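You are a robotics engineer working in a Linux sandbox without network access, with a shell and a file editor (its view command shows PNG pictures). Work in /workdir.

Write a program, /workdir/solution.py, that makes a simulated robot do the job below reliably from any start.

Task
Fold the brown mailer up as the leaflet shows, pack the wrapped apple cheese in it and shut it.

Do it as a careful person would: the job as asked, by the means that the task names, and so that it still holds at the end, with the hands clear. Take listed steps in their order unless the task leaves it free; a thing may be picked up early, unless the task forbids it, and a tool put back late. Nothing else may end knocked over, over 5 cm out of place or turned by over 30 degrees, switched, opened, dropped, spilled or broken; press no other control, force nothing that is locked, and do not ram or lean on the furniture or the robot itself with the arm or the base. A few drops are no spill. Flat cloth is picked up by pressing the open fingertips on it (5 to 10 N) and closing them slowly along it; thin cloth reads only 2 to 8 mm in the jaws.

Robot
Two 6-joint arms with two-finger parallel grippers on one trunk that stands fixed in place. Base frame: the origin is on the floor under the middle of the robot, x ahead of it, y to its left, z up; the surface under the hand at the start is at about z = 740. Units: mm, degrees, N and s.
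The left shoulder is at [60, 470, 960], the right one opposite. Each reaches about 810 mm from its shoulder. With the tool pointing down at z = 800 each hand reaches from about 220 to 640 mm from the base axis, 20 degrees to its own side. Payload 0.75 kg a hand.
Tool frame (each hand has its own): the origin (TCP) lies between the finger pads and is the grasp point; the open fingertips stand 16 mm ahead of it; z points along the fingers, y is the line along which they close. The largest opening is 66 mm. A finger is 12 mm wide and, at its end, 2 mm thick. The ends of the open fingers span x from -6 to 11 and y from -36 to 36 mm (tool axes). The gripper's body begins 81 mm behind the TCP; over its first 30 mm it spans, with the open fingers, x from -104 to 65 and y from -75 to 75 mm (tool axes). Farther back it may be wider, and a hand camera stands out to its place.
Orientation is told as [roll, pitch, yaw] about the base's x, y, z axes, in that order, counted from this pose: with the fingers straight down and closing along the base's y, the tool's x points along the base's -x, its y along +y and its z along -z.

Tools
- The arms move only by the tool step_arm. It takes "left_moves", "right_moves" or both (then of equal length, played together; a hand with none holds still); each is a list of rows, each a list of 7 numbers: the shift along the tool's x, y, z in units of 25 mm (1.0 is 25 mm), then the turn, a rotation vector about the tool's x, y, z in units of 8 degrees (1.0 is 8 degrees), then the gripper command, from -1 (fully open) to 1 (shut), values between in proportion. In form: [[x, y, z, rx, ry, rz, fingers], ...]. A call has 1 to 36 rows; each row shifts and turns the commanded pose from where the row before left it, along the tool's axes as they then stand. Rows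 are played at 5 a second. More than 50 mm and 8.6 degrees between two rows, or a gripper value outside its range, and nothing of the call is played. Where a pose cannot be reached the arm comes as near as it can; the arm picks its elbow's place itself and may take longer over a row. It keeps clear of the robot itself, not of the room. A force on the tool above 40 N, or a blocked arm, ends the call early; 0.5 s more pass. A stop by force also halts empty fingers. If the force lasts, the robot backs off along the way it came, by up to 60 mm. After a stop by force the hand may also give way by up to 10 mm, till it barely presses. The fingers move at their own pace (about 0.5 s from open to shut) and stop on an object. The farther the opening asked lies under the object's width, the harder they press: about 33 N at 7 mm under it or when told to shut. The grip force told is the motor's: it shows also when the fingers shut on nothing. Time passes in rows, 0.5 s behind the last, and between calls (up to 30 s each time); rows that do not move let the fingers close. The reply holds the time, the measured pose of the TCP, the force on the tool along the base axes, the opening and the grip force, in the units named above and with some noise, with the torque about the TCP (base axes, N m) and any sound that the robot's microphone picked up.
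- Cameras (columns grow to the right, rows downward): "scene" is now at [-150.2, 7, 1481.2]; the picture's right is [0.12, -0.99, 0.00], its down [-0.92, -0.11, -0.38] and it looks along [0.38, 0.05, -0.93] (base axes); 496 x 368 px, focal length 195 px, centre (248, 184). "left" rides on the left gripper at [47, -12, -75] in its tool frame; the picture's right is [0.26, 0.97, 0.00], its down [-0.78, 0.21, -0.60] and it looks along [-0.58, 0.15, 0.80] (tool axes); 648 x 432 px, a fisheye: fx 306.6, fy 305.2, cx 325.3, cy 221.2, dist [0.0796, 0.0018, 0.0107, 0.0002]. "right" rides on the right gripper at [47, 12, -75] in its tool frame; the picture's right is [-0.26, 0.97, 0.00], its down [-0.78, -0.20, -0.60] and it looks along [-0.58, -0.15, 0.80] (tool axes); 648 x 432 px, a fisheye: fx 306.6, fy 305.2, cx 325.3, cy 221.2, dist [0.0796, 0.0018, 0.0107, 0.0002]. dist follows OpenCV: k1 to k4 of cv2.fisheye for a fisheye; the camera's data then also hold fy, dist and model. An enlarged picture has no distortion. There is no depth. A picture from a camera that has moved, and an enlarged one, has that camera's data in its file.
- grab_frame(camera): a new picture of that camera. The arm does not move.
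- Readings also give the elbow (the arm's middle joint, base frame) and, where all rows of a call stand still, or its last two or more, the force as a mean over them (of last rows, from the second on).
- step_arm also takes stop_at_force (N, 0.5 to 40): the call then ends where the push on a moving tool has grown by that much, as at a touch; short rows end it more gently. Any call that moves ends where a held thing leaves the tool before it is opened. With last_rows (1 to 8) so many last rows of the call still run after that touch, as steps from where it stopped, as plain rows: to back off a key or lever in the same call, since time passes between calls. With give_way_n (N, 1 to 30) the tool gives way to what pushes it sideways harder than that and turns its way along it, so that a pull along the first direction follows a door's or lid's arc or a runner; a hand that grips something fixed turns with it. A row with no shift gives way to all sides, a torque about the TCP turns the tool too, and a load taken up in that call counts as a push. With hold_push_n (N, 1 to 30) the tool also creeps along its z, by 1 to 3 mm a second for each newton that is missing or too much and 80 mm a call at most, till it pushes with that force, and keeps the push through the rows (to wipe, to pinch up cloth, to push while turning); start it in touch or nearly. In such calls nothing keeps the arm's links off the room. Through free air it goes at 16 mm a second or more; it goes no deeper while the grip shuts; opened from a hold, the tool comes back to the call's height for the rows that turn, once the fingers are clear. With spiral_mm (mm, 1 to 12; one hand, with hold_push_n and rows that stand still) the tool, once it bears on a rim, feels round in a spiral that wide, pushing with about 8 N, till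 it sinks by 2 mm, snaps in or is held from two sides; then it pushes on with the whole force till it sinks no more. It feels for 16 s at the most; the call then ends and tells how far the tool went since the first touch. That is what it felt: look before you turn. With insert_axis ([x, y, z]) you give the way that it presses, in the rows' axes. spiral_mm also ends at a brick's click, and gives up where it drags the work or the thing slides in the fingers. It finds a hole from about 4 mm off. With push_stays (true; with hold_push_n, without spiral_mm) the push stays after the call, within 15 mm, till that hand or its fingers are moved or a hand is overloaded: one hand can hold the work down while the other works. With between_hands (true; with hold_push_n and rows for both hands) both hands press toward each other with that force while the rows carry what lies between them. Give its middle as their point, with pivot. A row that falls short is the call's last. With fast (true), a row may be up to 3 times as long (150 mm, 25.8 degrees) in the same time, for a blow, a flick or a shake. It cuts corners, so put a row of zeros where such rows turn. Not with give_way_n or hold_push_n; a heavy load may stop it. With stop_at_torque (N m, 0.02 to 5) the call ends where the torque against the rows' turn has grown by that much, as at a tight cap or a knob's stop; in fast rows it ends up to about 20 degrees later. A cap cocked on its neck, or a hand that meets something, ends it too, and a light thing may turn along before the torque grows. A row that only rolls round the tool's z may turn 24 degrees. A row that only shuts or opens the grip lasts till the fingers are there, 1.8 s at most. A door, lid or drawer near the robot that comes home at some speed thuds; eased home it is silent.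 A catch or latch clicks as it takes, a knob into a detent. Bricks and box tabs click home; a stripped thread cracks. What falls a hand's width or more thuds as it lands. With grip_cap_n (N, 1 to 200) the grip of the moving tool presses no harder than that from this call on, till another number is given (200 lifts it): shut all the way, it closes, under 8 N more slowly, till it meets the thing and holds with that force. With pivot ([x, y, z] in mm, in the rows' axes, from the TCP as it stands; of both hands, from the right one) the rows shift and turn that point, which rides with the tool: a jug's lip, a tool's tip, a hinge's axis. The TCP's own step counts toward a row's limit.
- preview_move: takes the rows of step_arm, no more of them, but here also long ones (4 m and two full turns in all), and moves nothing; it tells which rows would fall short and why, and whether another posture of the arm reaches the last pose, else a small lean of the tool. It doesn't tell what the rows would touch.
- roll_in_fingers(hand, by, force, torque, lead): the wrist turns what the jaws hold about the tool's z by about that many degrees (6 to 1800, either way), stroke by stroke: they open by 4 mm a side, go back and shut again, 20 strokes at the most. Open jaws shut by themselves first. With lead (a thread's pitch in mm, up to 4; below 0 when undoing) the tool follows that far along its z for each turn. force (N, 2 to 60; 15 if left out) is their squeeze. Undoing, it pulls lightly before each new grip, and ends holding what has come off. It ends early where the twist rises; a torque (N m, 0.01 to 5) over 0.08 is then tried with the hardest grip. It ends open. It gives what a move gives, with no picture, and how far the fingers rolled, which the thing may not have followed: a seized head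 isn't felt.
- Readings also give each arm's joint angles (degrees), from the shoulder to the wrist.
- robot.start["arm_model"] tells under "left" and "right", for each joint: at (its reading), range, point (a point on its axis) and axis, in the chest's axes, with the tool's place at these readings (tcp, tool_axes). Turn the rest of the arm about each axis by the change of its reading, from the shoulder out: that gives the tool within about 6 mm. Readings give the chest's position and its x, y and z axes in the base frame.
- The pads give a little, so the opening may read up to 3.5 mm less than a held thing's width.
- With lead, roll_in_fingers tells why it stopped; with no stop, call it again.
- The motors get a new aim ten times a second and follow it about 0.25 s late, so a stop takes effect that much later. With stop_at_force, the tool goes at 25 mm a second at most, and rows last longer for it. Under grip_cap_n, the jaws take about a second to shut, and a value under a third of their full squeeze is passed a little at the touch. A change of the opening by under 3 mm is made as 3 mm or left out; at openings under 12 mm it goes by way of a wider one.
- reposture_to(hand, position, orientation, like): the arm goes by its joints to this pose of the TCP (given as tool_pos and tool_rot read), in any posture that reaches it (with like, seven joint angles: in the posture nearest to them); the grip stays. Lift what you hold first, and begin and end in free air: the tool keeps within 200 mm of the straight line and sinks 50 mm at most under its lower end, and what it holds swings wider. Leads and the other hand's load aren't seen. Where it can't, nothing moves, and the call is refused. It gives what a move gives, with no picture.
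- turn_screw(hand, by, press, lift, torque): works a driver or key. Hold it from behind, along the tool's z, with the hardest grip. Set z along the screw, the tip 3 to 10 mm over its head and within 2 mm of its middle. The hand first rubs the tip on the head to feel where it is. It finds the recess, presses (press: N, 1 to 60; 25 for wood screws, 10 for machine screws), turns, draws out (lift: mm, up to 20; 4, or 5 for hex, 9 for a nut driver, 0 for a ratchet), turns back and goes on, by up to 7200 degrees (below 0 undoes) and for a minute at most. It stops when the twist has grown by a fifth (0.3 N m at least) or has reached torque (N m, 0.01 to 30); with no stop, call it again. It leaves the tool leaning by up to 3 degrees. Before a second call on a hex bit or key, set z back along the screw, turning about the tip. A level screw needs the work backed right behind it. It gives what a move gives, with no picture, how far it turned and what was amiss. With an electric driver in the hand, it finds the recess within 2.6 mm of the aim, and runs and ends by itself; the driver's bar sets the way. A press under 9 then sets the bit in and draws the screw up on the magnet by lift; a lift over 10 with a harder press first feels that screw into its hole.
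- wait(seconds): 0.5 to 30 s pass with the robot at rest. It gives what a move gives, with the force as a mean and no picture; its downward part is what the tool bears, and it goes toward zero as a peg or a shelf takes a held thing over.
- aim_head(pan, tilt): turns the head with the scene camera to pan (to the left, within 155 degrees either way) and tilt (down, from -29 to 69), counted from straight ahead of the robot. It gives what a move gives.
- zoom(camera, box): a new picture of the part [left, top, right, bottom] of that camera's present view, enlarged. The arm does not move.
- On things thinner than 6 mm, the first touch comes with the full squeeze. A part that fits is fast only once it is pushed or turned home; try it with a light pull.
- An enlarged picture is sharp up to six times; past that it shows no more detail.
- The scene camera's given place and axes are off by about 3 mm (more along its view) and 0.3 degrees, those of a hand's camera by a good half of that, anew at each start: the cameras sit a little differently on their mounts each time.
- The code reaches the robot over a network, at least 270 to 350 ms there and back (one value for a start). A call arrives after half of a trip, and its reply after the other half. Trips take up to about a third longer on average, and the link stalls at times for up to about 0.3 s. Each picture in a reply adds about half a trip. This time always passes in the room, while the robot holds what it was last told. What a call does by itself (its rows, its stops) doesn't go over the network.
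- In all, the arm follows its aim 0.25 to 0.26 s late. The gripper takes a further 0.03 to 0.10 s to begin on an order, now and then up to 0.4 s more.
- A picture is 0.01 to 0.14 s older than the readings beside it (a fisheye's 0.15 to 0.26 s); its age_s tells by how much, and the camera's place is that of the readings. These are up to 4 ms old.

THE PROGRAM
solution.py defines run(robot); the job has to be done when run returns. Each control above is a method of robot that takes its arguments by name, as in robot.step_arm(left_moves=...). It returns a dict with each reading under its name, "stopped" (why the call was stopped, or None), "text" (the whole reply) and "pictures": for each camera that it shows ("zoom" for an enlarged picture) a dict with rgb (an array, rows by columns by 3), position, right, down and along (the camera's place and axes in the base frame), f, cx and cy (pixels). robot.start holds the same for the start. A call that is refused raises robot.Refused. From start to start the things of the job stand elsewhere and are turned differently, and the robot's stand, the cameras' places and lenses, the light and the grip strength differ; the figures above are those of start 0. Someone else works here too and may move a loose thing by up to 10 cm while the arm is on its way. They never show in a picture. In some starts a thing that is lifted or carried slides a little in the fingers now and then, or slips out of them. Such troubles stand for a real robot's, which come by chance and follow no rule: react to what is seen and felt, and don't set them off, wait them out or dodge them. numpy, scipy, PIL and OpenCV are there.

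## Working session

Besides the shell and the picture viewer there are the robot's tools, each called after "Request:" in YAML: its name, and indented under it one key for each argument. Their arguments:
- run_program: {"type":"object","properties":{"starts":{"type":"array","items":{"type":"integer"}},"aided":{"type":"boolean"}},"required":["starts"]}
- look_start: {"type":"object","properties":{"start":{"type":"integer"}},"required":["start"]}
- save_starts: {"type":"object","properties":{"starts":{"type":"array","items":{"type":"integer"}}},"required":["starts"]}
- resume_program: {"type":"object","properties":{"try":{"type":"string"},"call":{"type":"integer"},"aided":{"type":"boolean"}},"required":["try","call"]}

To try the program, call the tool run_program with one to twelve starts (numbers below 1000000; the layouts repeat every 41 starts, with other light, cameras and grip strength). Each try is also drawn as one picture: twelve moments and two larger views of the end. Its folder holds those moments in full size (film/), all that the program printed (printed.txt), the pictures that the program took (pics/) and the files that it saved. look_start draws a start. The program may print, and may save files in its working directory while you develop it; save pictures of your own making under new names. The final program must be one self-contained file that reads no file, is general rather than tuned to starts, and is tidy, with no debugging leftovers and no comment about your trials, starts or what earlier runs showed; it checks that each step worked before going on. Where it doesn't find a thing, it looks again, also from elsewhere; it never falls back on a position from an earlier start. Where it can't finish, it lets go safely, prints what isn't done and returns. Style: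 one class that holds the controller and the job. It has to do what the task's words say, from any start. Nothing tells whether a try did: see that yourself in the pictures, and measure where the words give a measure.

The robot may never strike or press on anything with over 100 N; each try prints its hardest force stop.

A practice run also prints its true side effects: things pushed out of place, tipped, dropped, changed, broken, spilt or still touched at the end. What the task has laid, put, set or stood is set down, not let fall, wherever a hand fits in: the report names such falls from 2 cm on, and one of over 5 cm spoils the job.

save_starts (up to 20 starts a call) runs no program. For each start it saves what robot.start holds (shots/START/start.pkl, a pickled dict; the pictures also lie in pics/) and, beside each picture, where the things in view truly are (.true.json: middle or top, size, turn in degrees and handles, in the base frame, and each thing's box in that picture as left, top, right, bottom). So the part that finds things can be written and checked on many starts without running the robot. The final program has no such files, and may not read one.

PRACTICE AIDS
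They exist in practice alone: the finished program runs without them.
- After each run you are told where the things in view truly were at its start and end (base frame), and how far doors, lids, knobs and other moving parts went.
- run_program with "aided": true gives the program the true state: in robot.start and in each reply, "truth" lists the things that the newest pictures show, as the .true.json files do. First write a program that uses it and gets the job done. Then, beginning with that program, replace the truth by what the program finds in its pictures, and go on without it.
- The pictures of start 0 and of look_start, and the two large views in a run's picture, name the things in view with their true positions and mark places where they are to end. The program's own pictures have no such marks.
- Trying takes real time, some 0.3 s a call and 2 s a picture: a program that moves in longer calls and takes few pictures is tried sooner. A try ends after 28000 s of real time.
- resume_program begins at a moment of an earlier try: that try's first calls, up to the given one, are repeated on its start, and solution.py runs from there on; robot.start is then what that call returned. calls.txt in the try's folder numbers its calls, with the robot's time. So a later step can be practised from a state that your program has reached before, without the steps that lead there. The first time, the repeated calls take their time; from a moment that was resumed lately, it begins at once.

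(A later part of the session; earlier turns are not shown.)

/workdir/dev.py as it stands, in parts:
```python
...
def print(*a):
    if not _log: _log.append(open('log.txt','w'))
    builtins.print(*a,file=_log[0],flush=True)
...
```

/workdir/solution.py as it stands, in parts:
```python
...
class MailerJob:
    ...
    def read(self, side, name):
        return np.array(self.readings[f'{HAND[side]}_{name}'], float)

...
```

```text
truly, at the end (base frame, mm): brown mailer middle [406.0, -1.0, 741.0], turned -89.0 degrees; brown mailer left wall top middle [404.0, 94.0, 805.0], turned to 87.3 degrees (shut 90.0, open 0.0); brown mailer right wall top middle [408.0, -96.0, 805.0], turned to 83.6 degrees (shut 90.0, open 0.0); brown mailer left outer wall middle [404.0, 98.0, 773.0], turned to 89.6 degrees (shut 90.0, open 0.0); brown mailer right outer wall middle [408.0, -99.0, 773.0], turned to 89.6 degrees (shut 90.0, open 0.0); brown mailer left front ear middle [370.0, 94.0, 772.0], turned to 89.5 degrees (shut 90.0, open 0.0); brown mailer left inner wall middle [404.0, 90.0, 774.0], turned to 92.1 degrees (shut 90.0, open 0.0); brown mailer left back ear middle [437.0, 95.0, 771.0], turned to 89.6 degrees (shut 90.0, open 0.0); brown mailer left lid wing middle [404.0, 86.0, 779.0], turned to 89.0 degrees (shut 90.0, open 0.0); brown mailer right inner wall middle [407.0, -93.0, 774.0], turned to 96.4 degrees (shut 90.0, open 0.0); brown mailer right front ear middle [373.0, -97.0, 772.0], turned to 89.5 degrees (shut 90.0, open 0.0); brown mailer right lid wing middle [408.0, -89.0, 779.0], turned to 88.2 degrees (shut 90.0, open 0.0); brown mailer lid middle [406.0, -1.0, 802.0], turned to 91.0 degrees (shut 90.0, open 0.0); brown mailer tuck flap middle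 [347.0, -2.0, 772.0], turned to 88.6 degrees (shut 90.0, open 0.0); brown mailer front wall middle [344.0, -2.0, 773.0], turned to 89.2 degrees (shut 90.0, open 0.0); brown mailer back wall middle [467.0, 0.0, 773.0], turned to 91.2 degrees (shut 90.0, open 0.0)
truly, parts that move: brown mailer right inner wall turns from 90 (shut) to 0 (open) degrees: 0 at the start, 0 to 111.5 on the way, 96.4 at the end; brown mailer right front ear turns from 90 (shut) to 0 (open) degrees: -0 at the start, -70.9 to 146.7 on the way, 89.5 at the end; brown mailer right wall top turns from 90 (shut) to 0 (open) degrees: 0 at the start, -0.4 to 97.9 on the way, 83.6 at the end; brown mailer left front ear turns from 90 (shut) to 0 (open) degrees: -0 at the start, -64.4 to 149 on the way, 89.5 at the end; brown mailer left outer wall turns from 90 (shut) to 0 (open) degrees: 0 at the start, -1.1 to 90.4 on the way, 89.6 at the end; brown mailer right outer wall turns from 90 (shut) to 0 (open) degrees: 0 at the start, -0.1 to 90.4 on the way, 89.6 at the end; brown mailer left wall top turns from 90 (shut) to 0 (open) degrees: 0 at the start, -0.3 to 98.4 on the way, 87.3 at the end; brown mailer left inner wall turns from 90 (shut) to 0 (open) degrees: 0 at the start, 0 to 109.8 on the way, 92.1 at the end
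fold side wall was cut short: stopped in row 1 (right hand): the force on the tool passed its limit at 40 N (the readings are from after the stop); the commanded pose is now the measured one
The mailer is folded and shut, with the cheese in it.

start 432100: the program ran to its end; ended at 1148 s after 509 calls; force stops 0; side effects: none; picture: runs/116_start432100/film.png
truly, at the start (base frame, mm): brown mailer middle [253.0, 213.0, 741.0], turned -107.0 degrees; wrapped apple cheese middle [320.0, -120.0, 756.0], turned -90.0 degrees; brown mailer inside top [256.0, 212.0, 743.0], turned -107.0 degrees; brown mailer right lid wing middle [399.0, 55.0, 741.0], turned to 0.0 degrees (shut 90.0, open 0.0); brown mailer right back ear middle [306.0, 70.0, 741.0], turned to 0.0 degrees (shut 90.0, open 0.0); brown mailer left inner wall middle [309.0, 404.0, 741.0], turned to 0.0 degrees (shut 90.0, open 0.0); brown mailer left wall top middle [300.0, 371.0, 741.0], turned to 0.0 degrees (shut 90.0, open 0.0); brown mailer left outer wall middle [290.0, 338.0, 741.0], turned to 0.0 degrees (shut 90.0, open 0.0); brown mailer left back ear middle [375.0, 305.0, 741.0], turned to 0.0 degrees (shut 90.0, open 0.0); brown mailer right wall top middle [206.0, 55.0, 741.0], turned to 0.0 degrees (shut 90.0, open 0.0); brown mailer right inner wall middle [196.0, 23.0, 741.0], turned to 0.0 degrees (shut 90.0, open 0.0); brown mailer right outer wall middle [215.0, 89.0, 741.0], turned to 0.0 degrees (shut 90.0, open 0.0); brown mailer lid middle [429.0, 161.0, 741.0], turned to 0.0 degrees (shut 90.0, open 0.0); brown mailer back wall middle [342.0, 187.0, 741.0], turned to -0.0 degrees (shut 90.0, open 0.0); brown mailer left front ear middle [200.0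, 357.0, 741.0], turned to -0.0 degrees (shut 90.0, open 0.0); brown mailer left lid wing middle [462.0, 266.0, 741.0], turned to 0.0 degrees (shut 90.0, open 0.0)
truly, at the end (base frame, mm): brown mailer middle [387.0, 15.0, 741.0], turned -88.0 degrees; wrapped apple cheese middle [389.0, 22.0, 759.0], turned 3.0 degrees; brown mailer right wall top middle [391.0, -80.0, 805.0], turned to 83.1 degrees (shut 90.0, open 0.0); brown mailer left wall top middle [384.0, 110.0, 805.0], turned to 80.9 degrees (shut 90.0, open 0.0); brown mailer right outer wall middle [391.0, -84.0, 773.0], turned to 89.7 degrees (shut 90.0, open 0.0); brown mailer left outer wall middle [383.0, 113.0, 773.0], turned to 89.6 degrees (shut 90.0, open 0.0); brown mailer right inner wall middle [391.0, -77.0, 774.0], turned to 97.3 degrees (shut 90.0, open 0.0); brown mailer right front ear middle [356.0, -82.0, 772.0], turned to 89.6 degrees (shut 90.0, open 0.0); brown mailer right lid wing middle [391.0, -73.0, 779.0], turned to 87.9 degrees (shut 90.0, open 0.0); brown mailer left front ear middle [349.0, 108.0, 772.0], turned to 89.5 degrees (shut 90.0, open 0.0); brown mailer left inner wall middle [384.0, 106.0, 775.0], turned to 98.4 degrees (shut 90.0, open 0.0); brown mailer left lid wing middle [384.0, 102.0, 779.0], turned to 89.0 degrees (shut 90.0, open 0.0); brown mailer left back ear middle [417.0, 111.0, 771.0], turned to 89.6 degrees (shut 90.0, open 0.0); brown mailer lid middle [387.0, 15.0, 802.0], turned to 91.0 degrees (shut 90.0, open 0.0); brown mailer tuck flap middle [328.0, 12.0, 772.0], turned to 88.6 degrees (shut 90.0, open 0.0); brown mailer front wall middle [325.0, 12.0, 773.0], turned to 89.2 degrees (shut 90.0, open 0.0)
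truly, parts that move: brown mailer right lid wing turns from 90 (shut) to 0 (open) degrees: 0 at the start, -1 to 89.2 on the way, 87.9 at the end; brown mailer right back ear turns from 90 (shut) to 0 (open) degrees: 0 at the start, -43 to 150.6 on the way, 89.5 at the end; brown mailer left inner wall turns from 90 (shut) to 0 (open) degrees: 0 at the start, 0 to 106 on the way, 98.4 at the end; brown mailer left wall top turns from 90 (shut) to 0 (open) degrees: 0 at the start, -0.4 to 98.7 on the way, 80.9 at the end; brown mailer left outer wall turns from 90 (shut) to 0 (open) degrees: 0 at the start, -0.8 to 90.3 on the way, 89.6 at the end; brown mailer left back ear turns from 90 (shut) to 0 (open) degrees: 0 at the start, -41.7 to 151.5 on the way, 89.6 at the end; brown mailer right wall top turns from 90 (shut) to 0 (open) degrees: 0 at the start, -2.2 to 105.2 on the way, 83.1 at the end; brown mailer right inner wall turns from 90 (shut) to 0 (open) degrees: 0 at the start, 0 to 109.5 on the way, 97.3 at the end
The mailer is folded and shut, with the cheese in it.

start 1500: the program ran to its end; ended at 1143 s after 538 calls; force stops 0; side effects: none; picture: runs/116_start1500/film.png
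truly, at the start (base frame, mm): brown mailer middle [398.0, 213.0, 741.0], turned -80.0 degrees; wrapped apple cheese middle [420.0, -170.0, 756.0], turned -90.0 degrees; brown mailer inside top [402.0, 214.0, 743.0], turned -80.0 degrees; brown mailer right inner wall middle [433.0, 17.0, 741.0], turned to 0.0 degrees (shut 90.0, open 0.0); brown mailer right front ear middle [329.0, 77.0, 741.0], turned to -0.0 degrees (shut 90.0, open 0.0); brown mailer right wall top middle [427.0, 51.0, 741.0], turned to 0.0 degrees (shut 90.0, open 0.0); brown mailer right outer wall middle [421.0, 85.0, 741.0], turned to 0.0 degrees (shut 90.0, open 0.0); brown mailer left outer wall middle [376.0, 341.0, 741.0], turned to 0.0 degrees (shut 90.0, open 0.0); brown mailer left back ear middle [467.0, 350.0, 741.0], turned to 0.0 degrees (shut 90.0, open 0.0); brown mailer left wall top middle [370.0, 376.0, 741.0], turned to 0.0 degrees (shut 90.0, open 0.0); brown mailer left inner wall middle [364.0, 409.0, 741.0], turned to 0.0 degrees (shut 90.0, open 0.0); brown mailer back wall middle [490.0, 230.0, 741.0], turned to -0.0 degrees (shut 90.0, open 0.0); brown mailer left front ear middle [287.0, 318.0, 741.0], turned to -0.0 degrees (shut 90.0, open 0.0); brown mailer right back ear middle [510.0, 109.0, 741.0], turned to 0.0 degrees (shut 90.0, open 0.0); brown mailer left lid wing middle [562.0, 354.0, 741.0], turned to 0.0 degrees (shut 90.0, open 0.0); brown mailer front wall middle [307.0, 197.0, 741.0], turned to 0.0 degrees (shut 90.0, open 0.0)
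truly, at the end (base frame, mm): brown mailer middle [393.0, 12.0, 741.0], turned -88.0 degrees; brown mailer left wall top middle [390.0, 107.0, 805.0], turned to 80.3 degrees (shut 90.0, open 0.0); brown mailer right wall top middle [396.0, -83.0, 805.0], turned to 85.7 degrees (shut 90.0, open 0.0); brown mailer left outer wall middle [390.0, 110.0, 773.0], turned to 89.6 degrees (shut 90.0, open 0.0); brown mailer right outer wall middle [396.0, -87.0, 773.0], turned to 89.6 degrees (shut 90.0, open 0.0); brown mailer left inner wall middle [390.0, 103.0, 775.0], turned to 98.9 degrees (shut 90.0, open 0.0); brown mailer left front ear middle [355.0, 106.0, 772.0], turned to 89.5 degrees (shut 90.0, open 0.0); brown mailer right inner wall middle [396.0, -80.0, 774.0], turned to 94.6 degrees (shut 90.0, open 0.0); brown mailer right front ear middle [361.0, -84.0, 772.0], turned to 89.5 degrees (shut 90.0, open 0.0); brown mailer left lid wing middle [390.0, 99.0, 779.0], turned to 89.0 degrees (shut 90.0, open 0.0); brown mailer left back ear middle [423.0, 108.0, 771.0], turned to 89.6 degrees (shut 90.0, open 0.0); brown mailer right lid wing middle [396.0, -76.0, 779.0], turned to 87.9 degrees (shut 90.0, open 0.0); brown mailer lid middle [393.0, 12.0, 802.0], turned to 91.0 degrees (shut 90.0, open 0.0); brown mailer tuck flap middle [334.0, 10.0, 772.0], turned to 88.6 degrees (shut 90.0, open 0.0); brown mailer front wall middle [331.0, 10.0, 773.0], turned to 89.2 degrees (shut 90.0, open 0.0); brown mailer back wall middle [454.0, 13.0, 773.0], turned to 91.2 degrees (shut 90.0, open 0.0)
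truly, parts that move: brown mailer right inner wall turns from 90 (shut) to 0 (open) degrees: 0 at the start, 0 to 109.6 on the way, 94.6 at the end; brown mailer right front ear turns from 90 (shut) to 0 (open) degrees: -0 at the start, -57.8 to 151 on the way, 89.5 at the end; brown mailer right wall top turns from 90 (shut) to 0 (open) degrees: 0 at the start, -0.5 to 103.9 on the way, 85.7 at the end; brown mailer right outer wall turns from 90 (shut) to 0 (open) degrees: 0 at the start, -0.1 to 90.4 on the way, 89.6 at the end; brown mailer left outer wall turns from 90 (shut) to 0 (open) degrees: 0 at the start, -0.2 to 90 on the way, 89.6 at the end; brown mailer left back ear turns from 90 (shut) to 0 (open) degrees: 0 at the start, -47.6 to 151.5 on the way, 89.6 at the end; brown mailer left wall top turns from 90 (shut) to 0 (open) degrees: 0 at the start, -0.4 to 104.2 on the way, 80.3 at the end; brown mailer left inner wall turns from 90 (shut) to 0 (open) degrees: 0 at the start, 0 to 106.6 on the way, 98.9 at the end
The mailer is folded and shut, with the cheese in it.

start 36035: the program ran to its end; ended at 1170 s after 540 calls; force stops 0; side effects: none; picture: runs/116_start36035/film.png
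truly, at the start (base frame, mm): brown mailer middle [330.0, 196.0, 741.0], turned -109.0 degrees; wrapped apple cheese middle [334.0, -184.0, 756.0], turned -89.0 degrees; brown mailer inside top [334.0, 195.0, 743.0], turned -109.0 degrees; brown mailer left outer wall middle [374.0, 319.0, 741.0], turned to 0.0 degrees (shut 90.0, open 0.0); brown mailer left wall top middle [385.0, 352.0, 741.0], turned to 0.0 degrees (shut 90.0, open 0.0); brown mailer left back ear middle [458.0, 281.0, 741.0], turned to 0.0 degrees (shut 90.0, open 0.0); brown mailer left inner wall middle [397.0, 384.0, 741.0], turned to 0.0 degrees (shut 90.0, open 0.0); brown mailer left front ear middle [285.0, 342.0, 741.0], turned to -0.0 degrees (shut 90.0, open 0.0); brown mailer back wall middle [418.0, 165.0, 741.0], turned to -0.0 degrees (shut 90.0, open 0.0); brown mailer right inner wall middle [264.0, 8.0, 741.0], turned to 0.0 degrees (shut 90.0, open 0.0); brown mailer right back ear middle [376.0, 50.0, 741.0], turned to 0.0 degrees (shut 90.0, open 0.0); brown mailer left lid wing middle [542.0, 239.0, 741.0], turned to 0.0 degrees (shut 90.0, open 0.0); brown mailer right wall top middle [276.0, 41.0, 741.0], turned to 0.0 degrees (shut 90.0, open 0.0); brown mailer right outer wall middle [287.0, 74.0, 741.0], turned to 0.0 degrees (shut 90.0, open 0.0); brown mailer right lid wing middle [469.0, 31.0, 741.0], turned to 0.0 degrees (shut 90.0, open 0.0); brown mailer front wall middle [243.0, 227.0, 741.0], turned to 0.0 degrees (shut 90.0, open 0.0)
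truly, at the end (base frame, mm): brown mailer middle [405.0, -7.0, 741.0], turned -88.0 degrees; brown mailer right wall top middle [408.0, -102.0, 804.0], turned to 94.7 degrees (shut 90.0, open 0.0); brown mailer left wall top middle [401.0, 88.0, 805.0], turned to 89.0 degrees (shut 90.0, open 0.0); brown mailer right outer wall middle [409.0, -105.0, 773.0], turned to 89.6 degrees (shut 90.0, open 0.0); brown mailer left outer wall middle [401.0, 92.0, 773.0], turned to 89.6 degrees (shut 90.0, open 0.0); brown mailer right inner wall middle [408.0, -98.0, 773.0], turned to 85.4 degrees (shut 90.0, open 0.0); brown mailer right front ear middle [374.0, -103.0, 772.0], turned to 89.5 degrees (shut 90.0, open 0.0); brown mailer left front ear middle [367.0, 87.0, 772.0], turned to 89.5 degrees (shut 90.0, open 0.0); brown mailer right lid wing middle [408.0, -94.0, 779.0], turned to 88.2 degrees (shut 90.0, open 0.0); brown mailer left inner wall middle [401.0, 85.0, 774.0], turned to 90.4 degrees (shut 90.0, open 0.0); brown mailer left lid wing middle [402.0, 81.0, 779.0], turned to 89.0 degrees (shut 90.0, open 0.0); brown mailer left back ear middle [435.0, 90.0, 771.0], turned to 89.6 degrees (shut 90.0, open 0.0); brown mailer lid middle [405.0, -7.0, 802.0], turned to 91.0 degrees (shut 90.0, open 0.0); brown mailer back wall middle [466.0, -4.0, 773.0], turned to 91.2 degrees (shut 90.0, open 0.0); brown mailer tuck flap middle [346.0, -9.0, 772.0], turned to 88.6 degrees (shut 90.0, open 0.0); brown mailer front wall middle [343.0, -9.0, 773.0], turned to 89.2 degrees (shut 90.0, open 0.0)
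truly, parts that move: brown mailer left outer wall turns from 90 (shut) to 0 (open) degrees: 0 at the start, -0.6 to 90.4 on the way, 89.6 at the end; brown mailer left wall top turns from 90 (shut) to 0 (open) degrees: 0 at the start, -0.5 to 99.4 on the way, 89 at the end; brown mailer left back ear turns from 90 (shut) to 0 (open) degrees: 0 at the start, -53.5 to 149.3 on the way, 89.6 at the end; brown mailer left inner wall turns from 90 (shut) to 0 (open) degrees: 0 at the start, 0 to 106.2 on the way, 90.4 at the end; brown mailer left front ear turns from 90 (shut) to 0 (open) degrees: -0 at the start, -66 to 151.5 on the way, 89.5 at the end; brown mailer back wall turns from 90 (shut) to 0 (open) degrees: -0 at the start, -0 to 154.5 on the way, 91.2 at the end; brown mailer right inner wall turns from 90 (shut) to 0 (open) degrees: 0 at the start, 0 to 108.9 on the way, 85.4 at the end; brown mailer right back ear turns from 90 (shut) to 0 (open) degrees: 0 at the start, -53.5 to 157 on the way, 89.5 at the end
The mailer is folded and shut, with the cheese in it.

start 123032: the program ran to its end; ended at 1183 s after 574 calls; force stops 0; side effects: none; picture: runs/116_start123032/film.png
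truly, at the start (base frame, mm): brown mailer middle [378.0, 292.0, 741.0], turned -120.0 degrees; wrapped apple cheese middle [413.0, -126.0, 756.0], turned -91.0 degrees; brown mailer inside top [381.0, 290.0, 743.0], turned -120.0 degrees; brown mailer right inner wall middle [278.0, 120.0, 741.0], turned to 0.0 degrees (shut 90.0, open 0.0); brown mailer right wall top middle [295.0, 150.0, 741.0], turned to 0.0 degrees (shut 90.0, open 0.0); brown mailer left front ear middle [360.0, 444.0, 741.0], turned to -0.0 degrees (shut 90.0, open 0.0); brown mailer right outer wall middle [313.0, 180.0, 741.0], turned to 0.0 degrees (shut 90.0, open 0.0); brown mailer right back ear middle [396.0, 141.0, 741.0], turned to 0.0 degrees (shut 90.0, open 0.0); brown mailer left outer wall middle [443.0, 405.0, 741.0], turned to 0.0 degrees (shut 90.0, open 0.0); brown mailer left wall top middle [461.0, 435.0, 741.0], turned to 0.0 degrees (shut 90.0, open 0.0); brown mailer front wall middle [298.0, 339.0, 741.0], turned to 0.0 degrees (shut 90.0, open 0.0); brown mailer left inner wall middle [478.0, 465.0, 741.0], turned to 0.0 degrees (shut 90.0, open 0.0); brown mailer right front ear middle [237.0, 233.0, 741.0], turned to -0.0 degrees (shut 90.0, open 0.0); brown mailer right lid wing middle [483.0, 104.0, 741.0], turned to 0.0 degrees (shut 90.0, open 0.0); brown mailer left back ear middle [519.0, 352.0, 741.0], turned to 0.0 degrees (shut 90.0, open 0.0); brown mailer back wall middle [459.0, 246.0, 741.0], turned to -0.0 degrees (shut 90.0, open 0.0)
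truly, at the end (base frame, mm): brown mailer middle [393.0, -11.0, 741.0], turned -89.0 degrees; brown mailer right wall top middle [395.0, -106.0, 805.0], turned to 80.9 degrees (shut 90.0, open 0.0); brown mailer left wall top middle [392.0, 84.0, 805.0], turned to 80.2 degrees (shut 90.0, open 0.0); brown mailer left outer wall middle [392.0, 88.0, 773.0], turned to 89.6 degrees (shut 90.0, open 0.0); brown mailer right outer wall middle [395.0, -109.0, 773.0], turned to 89.6 degrees (shut 90.0, open 0.0); brown mailer left inner wall middle [392.0, 80.0, 775.0], turned to 99.1 degrees (shut 90.0, open 0.0); brown mailer right inner wall middle [395.0, -102.0, 775.0], turned to 98.5 degrees (shut 90.0, open 0.0); brown mailer left front ear middle [357.0, 84.0, 772.0], turned to 89.5 degrees (shut 90.0, open 0.0); brown mailer right front ear middle [360.0, -107.0, 772.0], turned to 89.5 degrees (shut 90.0, open 0.0); brown mailer left back ear middle [425.0, 85.0, 771.0], turned to 89.6 degrees (shut 90.0, open 0.0); brown mailer left lid wing middle [392.0, 76.0, 779.0], turned to 89.0 degrees (shut 90.0, open 0.0); brown mailer right lid wing middle [395.0, -98.0, 779.0], turned to 88.9 degrees (shut 90.0, open 0.0); brown mailer lid middle [394.0, -11.0, 802.0], turned to 91.0 degrees (shut 90.0, open 0.0); brown mailer tuck flap middle [334.0, -12.0, 772.0], turned to 88.6 degrees (shut 90.0, open 0.0); brown mailer back wall middle [454.0, -10.0, 773.0], turned to 91.2 degrees (shut 90.0, open 0.0); brown mailer front wall middle [331.0, -12.0, 773.0], turned to 89.2 degrees (shut 90.0, open 0.0)
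truly, parts that move: brown mailer right inner wall turns from 90 (shut) to 0 (open) degrees: 0 at the start, 0 to 110.9 on the way, 98.5 at the end; brown mailer right wall top turns from 90 (shut) to 0 (open) degrees: 0 at the start, -1.3 to 95.8 on the way, 80.9 at the end; brown mailer left front ear turns from 90 (shut) to 0 (open) degrees: -0 at the start, -64 to 148.7 on the way, 89.5 at the end; brown mailer right outer wall turns from 90 (shut) to 0 (open) degrees: 0 at the start, -0.1 to 90.4 on the way, 89.6 at the end; brown mailer right back ear turns from 90 (shut) to 0 (open) degrees: 0 at the start, -36.4 to 154.5 on the way, 89.5 at the end; brown mailer left outer wall turns from 90 (shut) to 0 (open) degrees: 0 at the start, -0.4 to 90.2 on the way, 89.6 at the end; brown mailer left wall top turns from 90 (shut) to 0 (open) degrees: 0 at the start, -0.4 to 109.3 on the way, 80.2 at the end; brown mailer front wall turns from 90 (shut) to 0 (open) degrees: 0 at the start, 0 to 157.2 on the way, 89.2 at the end
The mailer is folded and shut, with the cheese in it.

start 88888: the program ran to its end; ended at 1206 s after 549 calls; force stops 0; side effects: none; picture: runs/116_start88888/film.png
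truly, at the start (base frame, mm): brown mailer middle [370.0, 352.0, 741.0], turned -73.0 degrees; wrapped apple cheese middle [352.0, -80.0, 756.0], turned -90.0 degrees; brown mailer inside top [374.0, 353.0, 743.0], turned -73.0 degrees; brown mailer right front ear middle [318.0, 208.0, 741.0], turned to -0.0 degrees (shut 90.0, open 0.0); brown mailer right inner wall middle [428.0, 162.0, 741.0], turned to 0.0 degrees (shut 90.0, open 0.0); brown mailer right wall top middle [418.0, 195.0, 741.0], turned to 0.0 degrees (shut 90.0, open 0.0); brown mailer front wall middle [281.0, 325.0, 741.0], turned to 0.0 degrees (shut 90.0, open 0.0); brown mailer right outer wall middle [408.0, 228.0, 741.0], turned to 0.0 degrees (shut 90.0, open 0.0); brown mailer left front ear middle [247.0, 443.0, 741.0], turned to -0.0 degrees (shut 90.0, open 0.0); brown mailer left outer wall middle [332.0, 477.0, 741.0], turned to 0.0 degrees (shut 90.0, open 0.0); brown mailer left wall top middle [322.0, 510.0, 741.0], turned to 0.0 degrees (shut 90.0, open 0.0); brown mailer back wall middle [459.0, 379.0, 741.0], turned to -0.0 degrees (shut 90.0, open 0.0); brown mailer left inner wall middle [312.0, 543.0, 741.0], turned to 0.0 degrees (shut 90.0, open 0.0); brown mailer left back ear middle [422.0, 496.0, 741.0], turned to 0.0 degrees (shut 90.0, open 0.0); brown mailer right back ear middle [493.0, 262.0, 741.0], turned to 0.0 degrees (shut 90.0, open 0.0); brown mailer lid middle [546.0, 406.0, 741.0], turned to 0.0 degrees (shut 90.0, open 0.0)
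truly, at the end (base frame, mm): brown mailer middle [398.0, 2.0, 741.0], turned -91.0 degrees; wrapped apple cheese middle [399.0, 6.0, 759.0], turned 0.0 degrees; brown mailer right wall top middle [397.0, -93.0, 804.0], turned to 94.4 degrees (shut 90.0, open 0.0); brown mailer left wall top middle [399.0, 97.0, 805.0], turned to 80.7 degrees (shut 90.0, open 0.0); brown mailer right outer wall middle [397.0, -97.0, 773.0], turned to 89.6 degrees (shut 90.0, open 0.0); brown mailer left outer wall middle [399.0, 100.0, 773.0], turned to 89.6 degrees (shut 90.0, open 0.0); brown mailer right inner wall middle [397.0, -90.0, 773.0], turned to 86.0 degrees (shut 90.0, open 0.0); brown mailer right front ear middle [362.0, -93.0, 772.0], turned to 89.5 degrees (shut 90.0, open 0.0); brown mailer left inner wall middle [399.0, 93.0, 775.0], turned to 98.6 degrees (shut 90.0, open 0.0); brown mailer left front ear middle [364.0, 97.0, 772.0], turned to 89.5 degrees (shut 90.0, open 0.0); brown mailer right lid wing middle [397.0, -86.0, 779.0], turned to 87.9 degrees (shut 90.0, open 0.0); brown mailer left back ear middle [432.0, 97.0, 771.0], turned to 89.6 degrees (shut 90.0, open 0.0); brown mailer left lid wing middle [399.0, 89.0, 779.0], turned to 89.0 degrees (shut 90.0, open 0.0); brown mailer lid middle [398.0, 2.0, 802.0], turned to 91.0 degrees (shut 90.0, open 0.0); brown mailer back wall middle [459.0, 1.0, 773.0], turned to 91.2 degrees (shut 90.0, open 0.0); brown mailer tuck flap middle [339.0, 2.0, 772.0], turned to 88.6 degrees (shut 90.0, open 0.0)
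truly, parts that move: brown mailer right front ear turns from 90 (shut) to 0 (open) degrees: -0 at the start, -70.5 to 147.5 on the way, 89.5 at the end; brown mailer right inner wall turns from 90 (shut) to 0 (open) degrees: 0 at the start, 0 to 109.5 on the way, 86 at the end; brown mailer right wall top turns from 90 (shut) to 0 (open) degrees: 0 at the start, -0.4 to 109.1 on the way, 94.4 at the end; brown mailer front wall turns from 90 (shut) to 0 (open) degrees: 0 at the start, 0 to 158.6 on the way, 89.2 at the end; brown mailer right outer wall turns from 90 (shut) to 0 (open) degrees: 0 at the start, -3 to 90 on the way, 89.6 at the end; brown mailer left front ear turns from 90 (shut) to 0 (open) degrees: -0 at the start, -63.6 to 147.8 on the way, 89.5 at the end; brown mailer left outer wall turns from 90 (shut) to 0 (open) degrees: 0 at the start, -0.7 to 90 on the way, 89.6 at the end; brown mailer left wall top turns from 90 (shut) to 0 (open) degrees: 0 at the start, -0.9 to 98.1 on the way, 80.7 at the end
The mailer is folded and shut, with the cheese in it.

start 640000: the program ran to its end; ended at 1248 s after 593 calls; force stops 0; side effects: none; picture: runs/116_start640000/film.png
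truly, at the start (base frame, mm): brown mailer middle [310.0, 336.0, 741.0], turned -112.0 degrees; wrapped apple cheese middle [320.0, -70.0, 756.0], turned -90.0 degrees; brown mailer inside top [314.0, 335.0, 743.0], turned -112.0 degrees; brown mailer right inner wall middle [236.0, 151.0, 741.0], turned to 0.0 degrees (shut 90.0, open 0.0); brown mailer right wall top middle [249.0, 183.0, 741.0], turned to 0.0 degrees (shut 90.0, open 0.0); brown mailer right back ear middle [350.0, 188.0, 741.0], turned to 0.0 degrees (shut 90.0, open 0.0); brown mailer right outer wall middle [262.0, 215.0, 741.0], turned to 0.0 degrees (shut 90.0, open 0.0); brown mailer right lid wing middle [441.0, 164.0, 741.0], turned to 0.0 degrees (shut 90.0, open 0.0); brown mailer right front ear middle [180.0, 257.0, 741.0], turned to -0.0 degrees (shut 90.0, open 0.0); brown mailer front wall middle [224.0, 371.0, 741.0], turned to 0.0 degrees (shut 90.0, open 0.0); brown mailer back wall middle [397.0, 301.0, 741.0], turned to -0.0 degrees (shut 90.0, open 0.0); brown mailer left front ear middle [271.0, 484.0, 741.0], turned to -0.0 degrees (shut 90.0, open 0.0); brown mailer left outer wall middle [359.0, 457.0, 741.0], turned to 0.0 degrees (shut 90.0, open 0.0); brown mailer lid middle [481.0, 267.0, 741.0], turned to 0.0 degrees (shut 90.0, open 0.0); brown mailer left wall top middle [372.0, 489.0, 741.0], turned to 0.0 degrees (shut 90.0, open 0.0); brown mailer left inner wall middle [384.0, 521.0, 741.0], turned to 0.0 degrees (shut 90.0, open 0.0)
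truly, at the end (base frame, mm): brown mailer middle [404.0, 5.0, 741.0], turned -90.0 degrees; wrapped apple cheese middle [405.0, 7.0, 759.0], turned 2.0 degrees; brown mailer left wall top middle [403.0, 101.0, 805.0], turned to 80.4 degrees (shut 90.0, open 0.0); brown mailer right wall top middle [404.0, -90.0, 805.0], turned to 90.2 degrees (shut 90.0, open 0.0); brown mailer left outer wall middle [403.0, 104.0, 773.0], turned to 89.6 degrees (shut 90.0, open 0.0); brown mailer right outer wall middle [404.0, -93.0, 773.0], turned to 89.6 degrees (shut 90.0, open 0.0); brown mailer left inner wall middle [403.0, 97.0, 775.0], turned to 98.8 degrees (shut 90.0, open 0.0); brown mailer left front ear middle [369.0, 100.0, 772.0], turned to 89.5 degrees (shut 90.0, open 0.0); brown mailer left back ear middle [437.0, 101.0, 771.0], turned to 89.6 degrees (shut 90.0, open 0.0); brown mailer left lid wing middle [404.0, 93.0, 779.0], turned to 89.0 degrees (shut 90.0, open 0.0); brown mailer right inner wall middle [404.0, -86.0, 773.0], turned to 90.2 degrees (shut 90.0, open 0.0); brown mailer right front ear middle [370.0, -90.0, 772.0], turned to 89.5 degrees (shut 90.0, open 0.0); brown mailer right lid wing middle [404.0, -82.0, 779.0], turned to 87.9 degrees (shut 90.0, open 0.0); brown mailer lid middle [404.0, 5.0, 802.0], turned to 91.0 degrees (shut 90.0, open 0.0); brown mailer tuck flap middle [345.0, 5.0, 772.0], turned to 88.6 degrees (shut 90.0, open 0.0); brown mailer front wall middle [342.0, 5.0, 773.0], turned to 89.2 degrees (shut 90.0, open 0.0)
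truly, parts that move: brown mailer right inner wall turns from 90 (shut) to 0 (open) degrees: 0 at the start, 0 to 110.2 on the way, 90.2 at the end; brown mailer right wall top turns from 90 (shut) to 0 (open) degrees: 0 at the start, -0.3 to 103.4 on the way, 90.2 at the end; brown mailer right back ear turns from 90 (shut) to 0 (open) degrees: 0 at the start, -48 to 155.2 on the way, 89.5 at the end; brown mailer right outer wall turns from 90 (shut) to 0 (open) degrees: 0 at the start, -2.2 to 90.4 on the way, 89.6 at the end; brown mailer right lid wing turns from 90 (shut) to 0 (open) degrees: 0 at the start, 0 to 90.2 on the way, 87.9 at the end; brown mailer right front ear turns from 90 (shut) to 0 (open) degrees: -0 at the start, -66.9 to 149.8 on the way, 89.5 at the end; brown mailer front wall turns from 90 (shut) to 0 (open) degrees: 0 at the start, 0 to 157.5 on the way, 89.2 at the end; brown mailer back wall turns from 90 (shut) to 0 (open) degrees: -0 at the start, -0 to 152.9 on the way, 91.1 at the end
The mailer is folded and shut, with the cheese in it.

start 2025: the program ran to its end; ended at 1180 s after 534 calls; force stops 0; side effects: none; picture: runs/116_start2025/film.png
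truly, at the start (base frame, mm): brown mailer middle [335.0, 203.0, 741.0], turned -109.0 degrees; wrapped apple cheese middle [370.0, -170.0, 756.0], turned -90.0 degrees; brown mailer inside top [339.0, 202.0, 743.0], turned -109.0 degrees; brown mailer left outer wall middle [377.0, 326.0, 741.0], turned to 0.0 degrees (shut 90.0, open 0.0); brown mailer left back ear middle [461.0, 290.0, 741.0], turned to 0.0 degrees (shut 90.0, open 0.0); brown mailer left wall top middle [388.0, 360.0, 741.0], turned to 0.0 degrees (shut 90.0, open 0.0); brown mailer left inner wall middle [399.0, 392.0, 741.0], turned to 0.0 degrees (shut 90.0, open 0.0); brown mailer right back ear middle [383.0, 58.0, 741.0], turned to 0.0 degrees (shut 90.0, open 0.0); brown mailer right inner wall middle [271.0, 15.0, 741.0], turned to 0.0 degrees (shut 90.0, open 0.0); brown mailer right wall top middle [282.0, 47.0, 741.0], turned to 0.0 degrees (shut 90.0, open 0.0); brown mailer right outer wall middle [293.0, 80.0, 741.0], turned to 0.0 degrees (shut 90.0, open 0.0); brown mailer left front ear middle [288.0, 349.0, 741.0], turned to -0.0 degrees (shut 90.0, open 0.0); brown mailer left lid wing middle [546.0, 248.0, 741.0], turned to 0.0 degrees (shut 90.0, open 0.0); brown mailer back wall middle [423.0, 173.0, 741.0], turned to -0.0 degrees (shut 90.0, open 0.0); brown mailer right lid wing middle [475.0, 39.0, 741.0], turned to 0.0 degrees (shut 90.0, open 0.0); brown mailer lid middle [510.0, 144.0, 741.0], turned to 0.0 degrees (shut 90.0, open 0.0)
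truly, at the end (base frame, mm): brown mailer middle [403.0, 8.0, 741.0], turned -91.0 degrees; wrapped apple cheese middle [404.0, 7.0, 759.0], turned -1.0 degrees; brown mailer left wall top middle [406.0, 103.0, 805.0], turned to 80.8 degrees (shut 90.0, open 0.0); brown mailer right wall top middle [401.0, -87.0, 805.0], turned to 81.2 degrees (shut 90.0, open 0.0); brown mailer left outer wall middle [406.0, 106.0, 773.0], turned to 89.6 degrees (shut 90.0, open 0.0); brown mailer right outer wall middle [401.0, -90.0, 773.0], turned to 89.7 degrees (shut 90.0, open 0.0); brown mailer left inner wall middle [406.0, 99.0, 775.0], turned to 98.5 degrees (shut 90.0, open 0.0); brown mailer left front ear middle [371.0, 104.0, 772.0], turned to 89.5 degrees (shut 90.0, open 0.0); brown mailer right inner wall middle [401.0, -84.0, 775.0], turned to 99.1 degrees (shut 90.0, open 0.0); brown mailer left back ear middle [439.0, 102.0, 771.0], turned to 89.6 degrees (shut 90.0, open 0.0); brown mailer left lid wing middle [406.0, 95.0, 779.0], turned to 89.0 degrees (shut 90.0, open 0.0); brown mailer right front ear middle [367.0, -86.0, 772.0], turned to 89.6 degrees (shut 90.0, open 0.0); brown mailer right lid wing middle [401.0, -80.0, 779.0], turned to 87.9 degrees (shut 90.0, open 0.0); brown mailer lid middle [404.0, 8.0, 802.0], turned to 91.0 degrees (shut 90.0, open 0.0); brown mailer tuck flap middle [344.0, 9.0, 772.0], turned to 88.6 degrees (shut 90.0, open 0.0); brown mailer front wall middle [341.0, 10.0, 773.0], turned to 89.2 degrees (shut 90.0, open 0.0)
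truly, parts that move: brown mailer left outer wall turns from 90 (shut) to 0 (open) degrees: 0 at the start, -0.5 to 90.3 on the way, 89.6 at the end; brown mailer left back ear turns from 90 (shut) to 0 (open) degrees: 0 at the start, -49.8 to 156.1 on the way, 89.6 at the end; brown mailer left wall top turns from 90 (shut) to 0 (open) degrees: 0 at the start, -3.3 to 104.3 on the way, 80.8 at the end; brown mailer left inner wall turns from 90 (shut) to 0 (open) degrees: 0 at the start, 0 to 107.1 on the way, 98.5 at the end; brown mailer right back ear turns from 90 (shut) to 0 (open) degrees: 0 at the start, -50.7 to 156 on the way, 89.5 at the end; brown mailer right inner wall turns from 90 (shut) to 0 (open) degrees: 0 at the start, 0 to 109.1 on the way, 99.1 at the end; brown mailer right wall top turns from 90 (shut) to 0 (open) degrees: 0 at the start, -0.5 to 86.2 on the way, 81.2 at the end; brown mailer right outer wall turns from 90 (shut) to 0 (open) degrees: 0 at the start, -0.1 to 90.3 on the way, 89.7 at the end
The mailer is folded and shut, with the cheese in it.
```

```bash
cd /workdir; md5sum solution.py core.py final_v4.py runs/116_start777/solution.py; for s in 91234 1500 36035 123032; do echo $s; ls runs/116_start$s/film | tr '\n' ' '; echo; ls runs/116_start$s/pics | grep png | tail -22 | tr '\n' ' '; echo; done; cat runs/116_*/printed.txt | sort | uniq -c | cut -c1-150
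```

```text
7a07df85ed16ac0341f9835b05d37080  solution.py
7a07df85ed16ac0341f9835b05d37080  core.py
7a07df85ed16ac0341f9835b05d37080  final_v4.py
7a07df85ed16ac0341f9835b05d37080  runs/116_start777/solution.py
91234
00_0s.png 01_51s.png 02_85s.png 03_172s.png 04_326s.png 05_448s.png 06_609s.png 07_703s.png 08_901s.png 09_1195s.png 10_1273s.png 11_1424s.png 
473_zoom.png 474_scene.png 475_zoom.png 507_zoom.png 522_zoom.png 559_zoom.png 560_scene.png 561_zoom.png 596_zoom.png 623_zoom.png 624_scene.png 625_zoom.png 630_right.png 644_zoom.png 663_right.png 665_zoom.png 679_right.png 681_zoom.png 693_right.png 695_zoom.png 718_right.png 720_zoom.png 
1500
00_0s.png 01_34s.png 02_87s.png 03_134s.png 04_210s.png 05_324s.png 06_508s.png 07_616s.png 08_714s.png 09_875s.png 10_1021s.png 11_1143s.png 
384_zoom.png 385_scene.png 386_zoom.png 417_zoom.png 435_zoom.png 436_scene.png 437_zoom.png 470_zoom.png 499_zoom.png 500_scene.png 503_scene.png 504_scene.png 505_zoom.png 507_scene.png 511_right.png 524_zoom.png 541_right.png 543_zoom.png 557_right.png 559_zoom.png 578_right.png 580_zoom.png 
36035
00_0s.png 01_35s.png 02_73s.png 03_110s.png 04_182s.png 05_279s.png 06_408s.png 07_519s.png 08_626s.png 09_791s.png 10_956s.png 11_1170s.png 
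329_zoom.png 371_zoom.png 372_scene.png 373_zoom.png 406_zoom.png 424_zoom.png 425_scene.png 426_zoom.png 460_zoom.png 487_zoom.png 488_scene.png 489_zoom.png 494_right.png 508_zoom.png 525_right.png 527_zoom.png 544_right.png 546_zoom.png 559_right.png 561_zoom.png 580_right.png 582_zoom.png 
123032
00_0s.png 01_35s.png 02_92s.png 03_124s.png 04_193s.png 05_369s.png 06_466s.png 07_614s.png 08_735s.png 09_858s.png 10_1122s.png 11_1183s.png 
409_right.png 421_scene.png 422_zoom.png 423_zoom.png 424_scene.png 425_zoom.png 461_zoom.png 490_zoom.png 491_scene.png 492_zoom.png 522_zoom.png 540_zoom.png 541_scene.png 542_zoom.png 545_right.png 559_zoom.png 575_right.png 577_zoom.png 588_right.png 590_zoom.png 612_right.png 615_zoom.png 
     10 The mailer is folded and shut, with the cheese in it.
      1 fold side wall was cut short: stopped in row 1 (right hand): the force on the tool passed its limit at 40 N (the readings are from after the s
```

```bash
cd /workdir && python3 - <<'E'
import glob,os
from PIL import Image,ImageDraw
S=[777,6006,91234,432100,1500,36035,123032,88888,640000,2025]
W,H=300,222
sheet=Image.new('RGB',(W*5,H*4),'white')
for i,s in enumerate(S):
    z=sorted(glob.glob(f'runs/116_start{s}/pics/*_zoom.png'),key=lambda f:int(os.path.basename(f).split('_')[0]))
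    for j,f in enumerate((z[-4],z[-1])):
        im=Image.open(f).convert('RGB'); w,h=im.size
        im=im.crop((w*.15,h*.15,w*.85,h*.85)).resize((W,H))
        ImageDraw.Draw(im).text((4,4),f'{s} {os.path.basename(f)}',fill='red')
        sheet.paste(im,(W*(i%5),H*(2*(i//5)+j)))
sheet.save('check116.png')
E
```

```text
(no output)
```

View /workdir/check116.png

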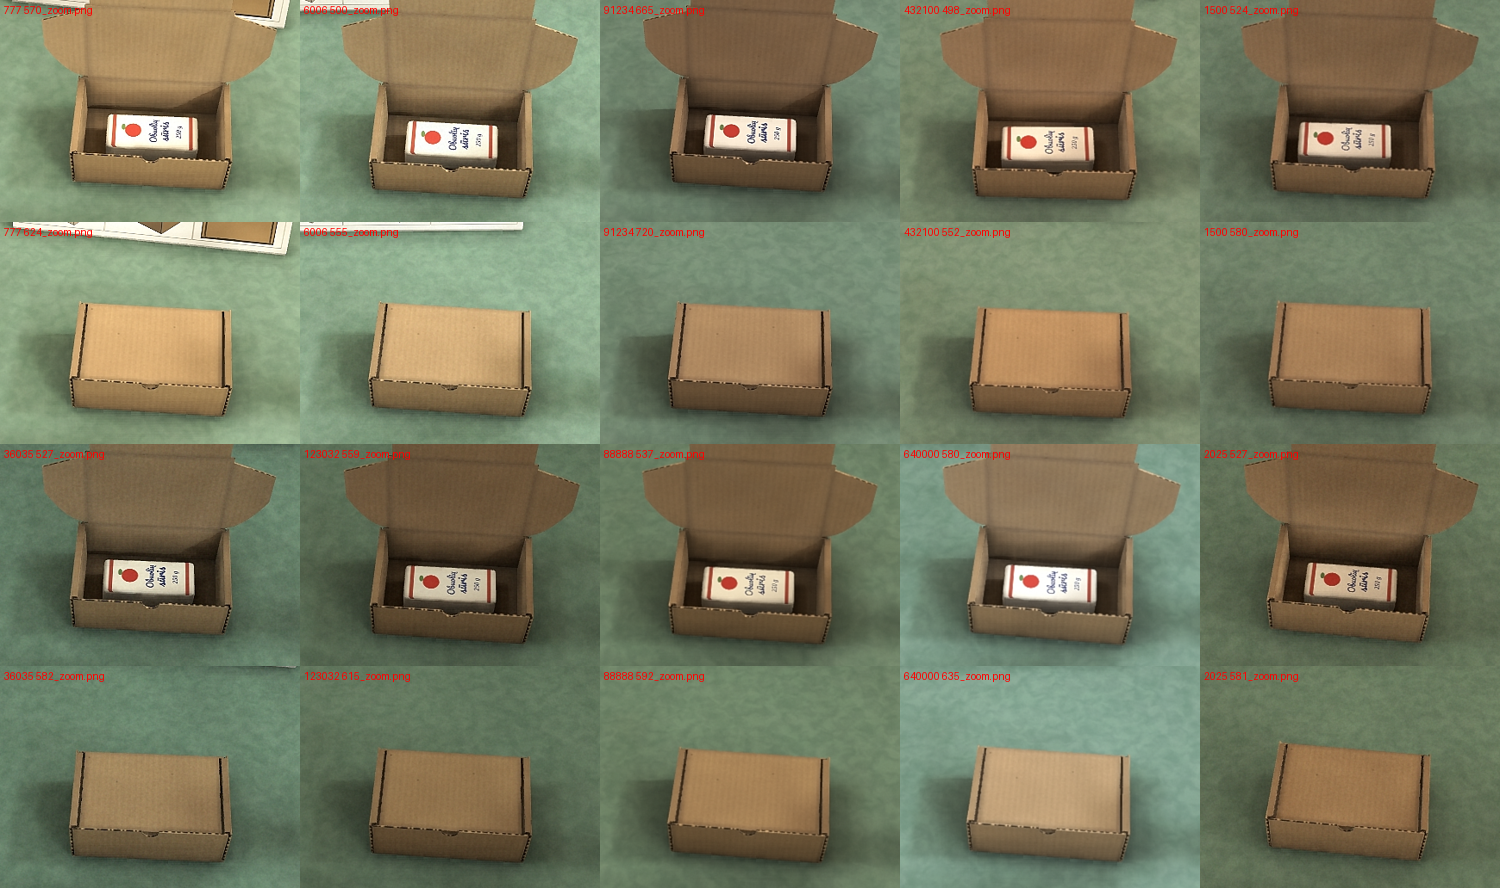

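```bash
cd /workdir && python3 - <<'E'
for s in [777,6006,91234,432100,1500,36035,123032,88888,640000,2025]:
    L=[l.split() for l in open(f'runs/116_start{s}/calls.txt').read().strip().split('\n')]
    segs=[];cur=[];p=0
    for l in L:
        t=float(l[1])
        if l[3]=='step_arm': cur.append(t-p)
        elif l[3]=='zoom' and cur: segs.append((t,cur)); cur=[]
        p=t
    print(s,' '.join(f"{t:.0f}:{len(c)}{'*'*sum(6.2<d<6.9 for d in c[1:])}" for t,c in segs if len(c)>5))
E
grep -nE "open\(|pickle|truth|import os|import sys|TODO|debug|trial|time\.sleep" solution.py; grep -n "print(" solution.py; grep -c "^class " solution.py; python3 -m py_compile solution.py && echo ok
```

```text
777 48:15 73:10 145:18** 200:24** 239:15* 277:15* 330:18 364:16 408:15* 487:27 561:23 641:36 719:36 789:29* 814:11 862:18* 934:33* 992:25* 1033:17 1067:18 1111:15 1146:10 1200:19
6006 47:12 74:11 96:9 161:12* 200:15* 241:15* 296:18 330:15 385:21** 461:24 535:23 615:37 698:36 771:31* 817:16* 888:31* 934:16* 972:14 1016:14 1056:13 1110:17
91234 50:15 81:12 102:8 202:27*** 278:32*** 320:15* 378:21 418:18 461:14* 540:25 615:23 696:35 778:36 809:9 894:36* 965:29* 995:14 1071:34* 1145:32* 1205:25* 1248:17 1283:18 1328:14 1366:11 1423:20
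432100 47:11 74:10 94:6 166:15* 202:12* 242:13* 297:18 329:12 369:12* 448:26 524:22 609:36 691:33 762:27* 810:17* 878:25* 902:11 966:27* 1010:17 1053:14 1094:13 1147:18
1500 48:15 77:13 99:9 165:13* 204:15* 244:15* 301:20 339:18 394:20** 473:26 546:20 626:36 708:36 777:28* 824:16* 895:30 957:27* 1007:15 1052:16 1091:13 1143:18
36035 50:14 74:9 97:9 165:12* 204:13* 244:15* 298:18 336:17 378:14* 458:26 535:23 617:36 702:37 774:30* 820:16* 894:31* 953:25* 997:17 1030:16 1076:16 1117:13 1170:18
123032 43:11 71:11 93:10 112:9 176:14* 215:15* 252:13* 307:19 342:16 382:13* 457:25 533:23 573:17 651:36 728:33 762:15 835:33* 897:25* 961:27* 1005:16* 1046:15 1089:15 1126:10 1182:20
88888 51:14 82:12 106:9 173:12* 208:12* 249:15* 305:17 341:16 403:24** 484:26 560:21 644:36 729:36 762:13 836:31* 889:17** 962:31 1024:27* 1066:15 1110:14 1151:13 1205:19
640000 50:14 81:14 104:9 173:15* 212:15* 254:15* 309:19 346:18 445:39**** 521:24 593:20 673:35 754:37 785:12 867:35* 931:24* 1008:35* 1069:24* 1111:15 1154:14 1192:12 1247:19
2025 44:9 71:10 95:9 184:22** 223:14* 262:13* 320:21 358:16 400:15* 478:24 554:22 639:36 724:37 799:32* 872:27** 937:25* 1000:27* 1042:15 1087:16 1126:11 1180:18
1707:            print(f"{name.replace('_', ' ')} was cut short: {problem}")
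1726:            print(f"Not done: {step[0].replace('_', ' ')} and all that follows it ({problem}).")
1728:            print('The mailer is folded and shut, with the cheese in it.')
1730:                print(f'Not done: the tabs of the {HAND[side]} wall were not heard to click home.')
2
ok
```

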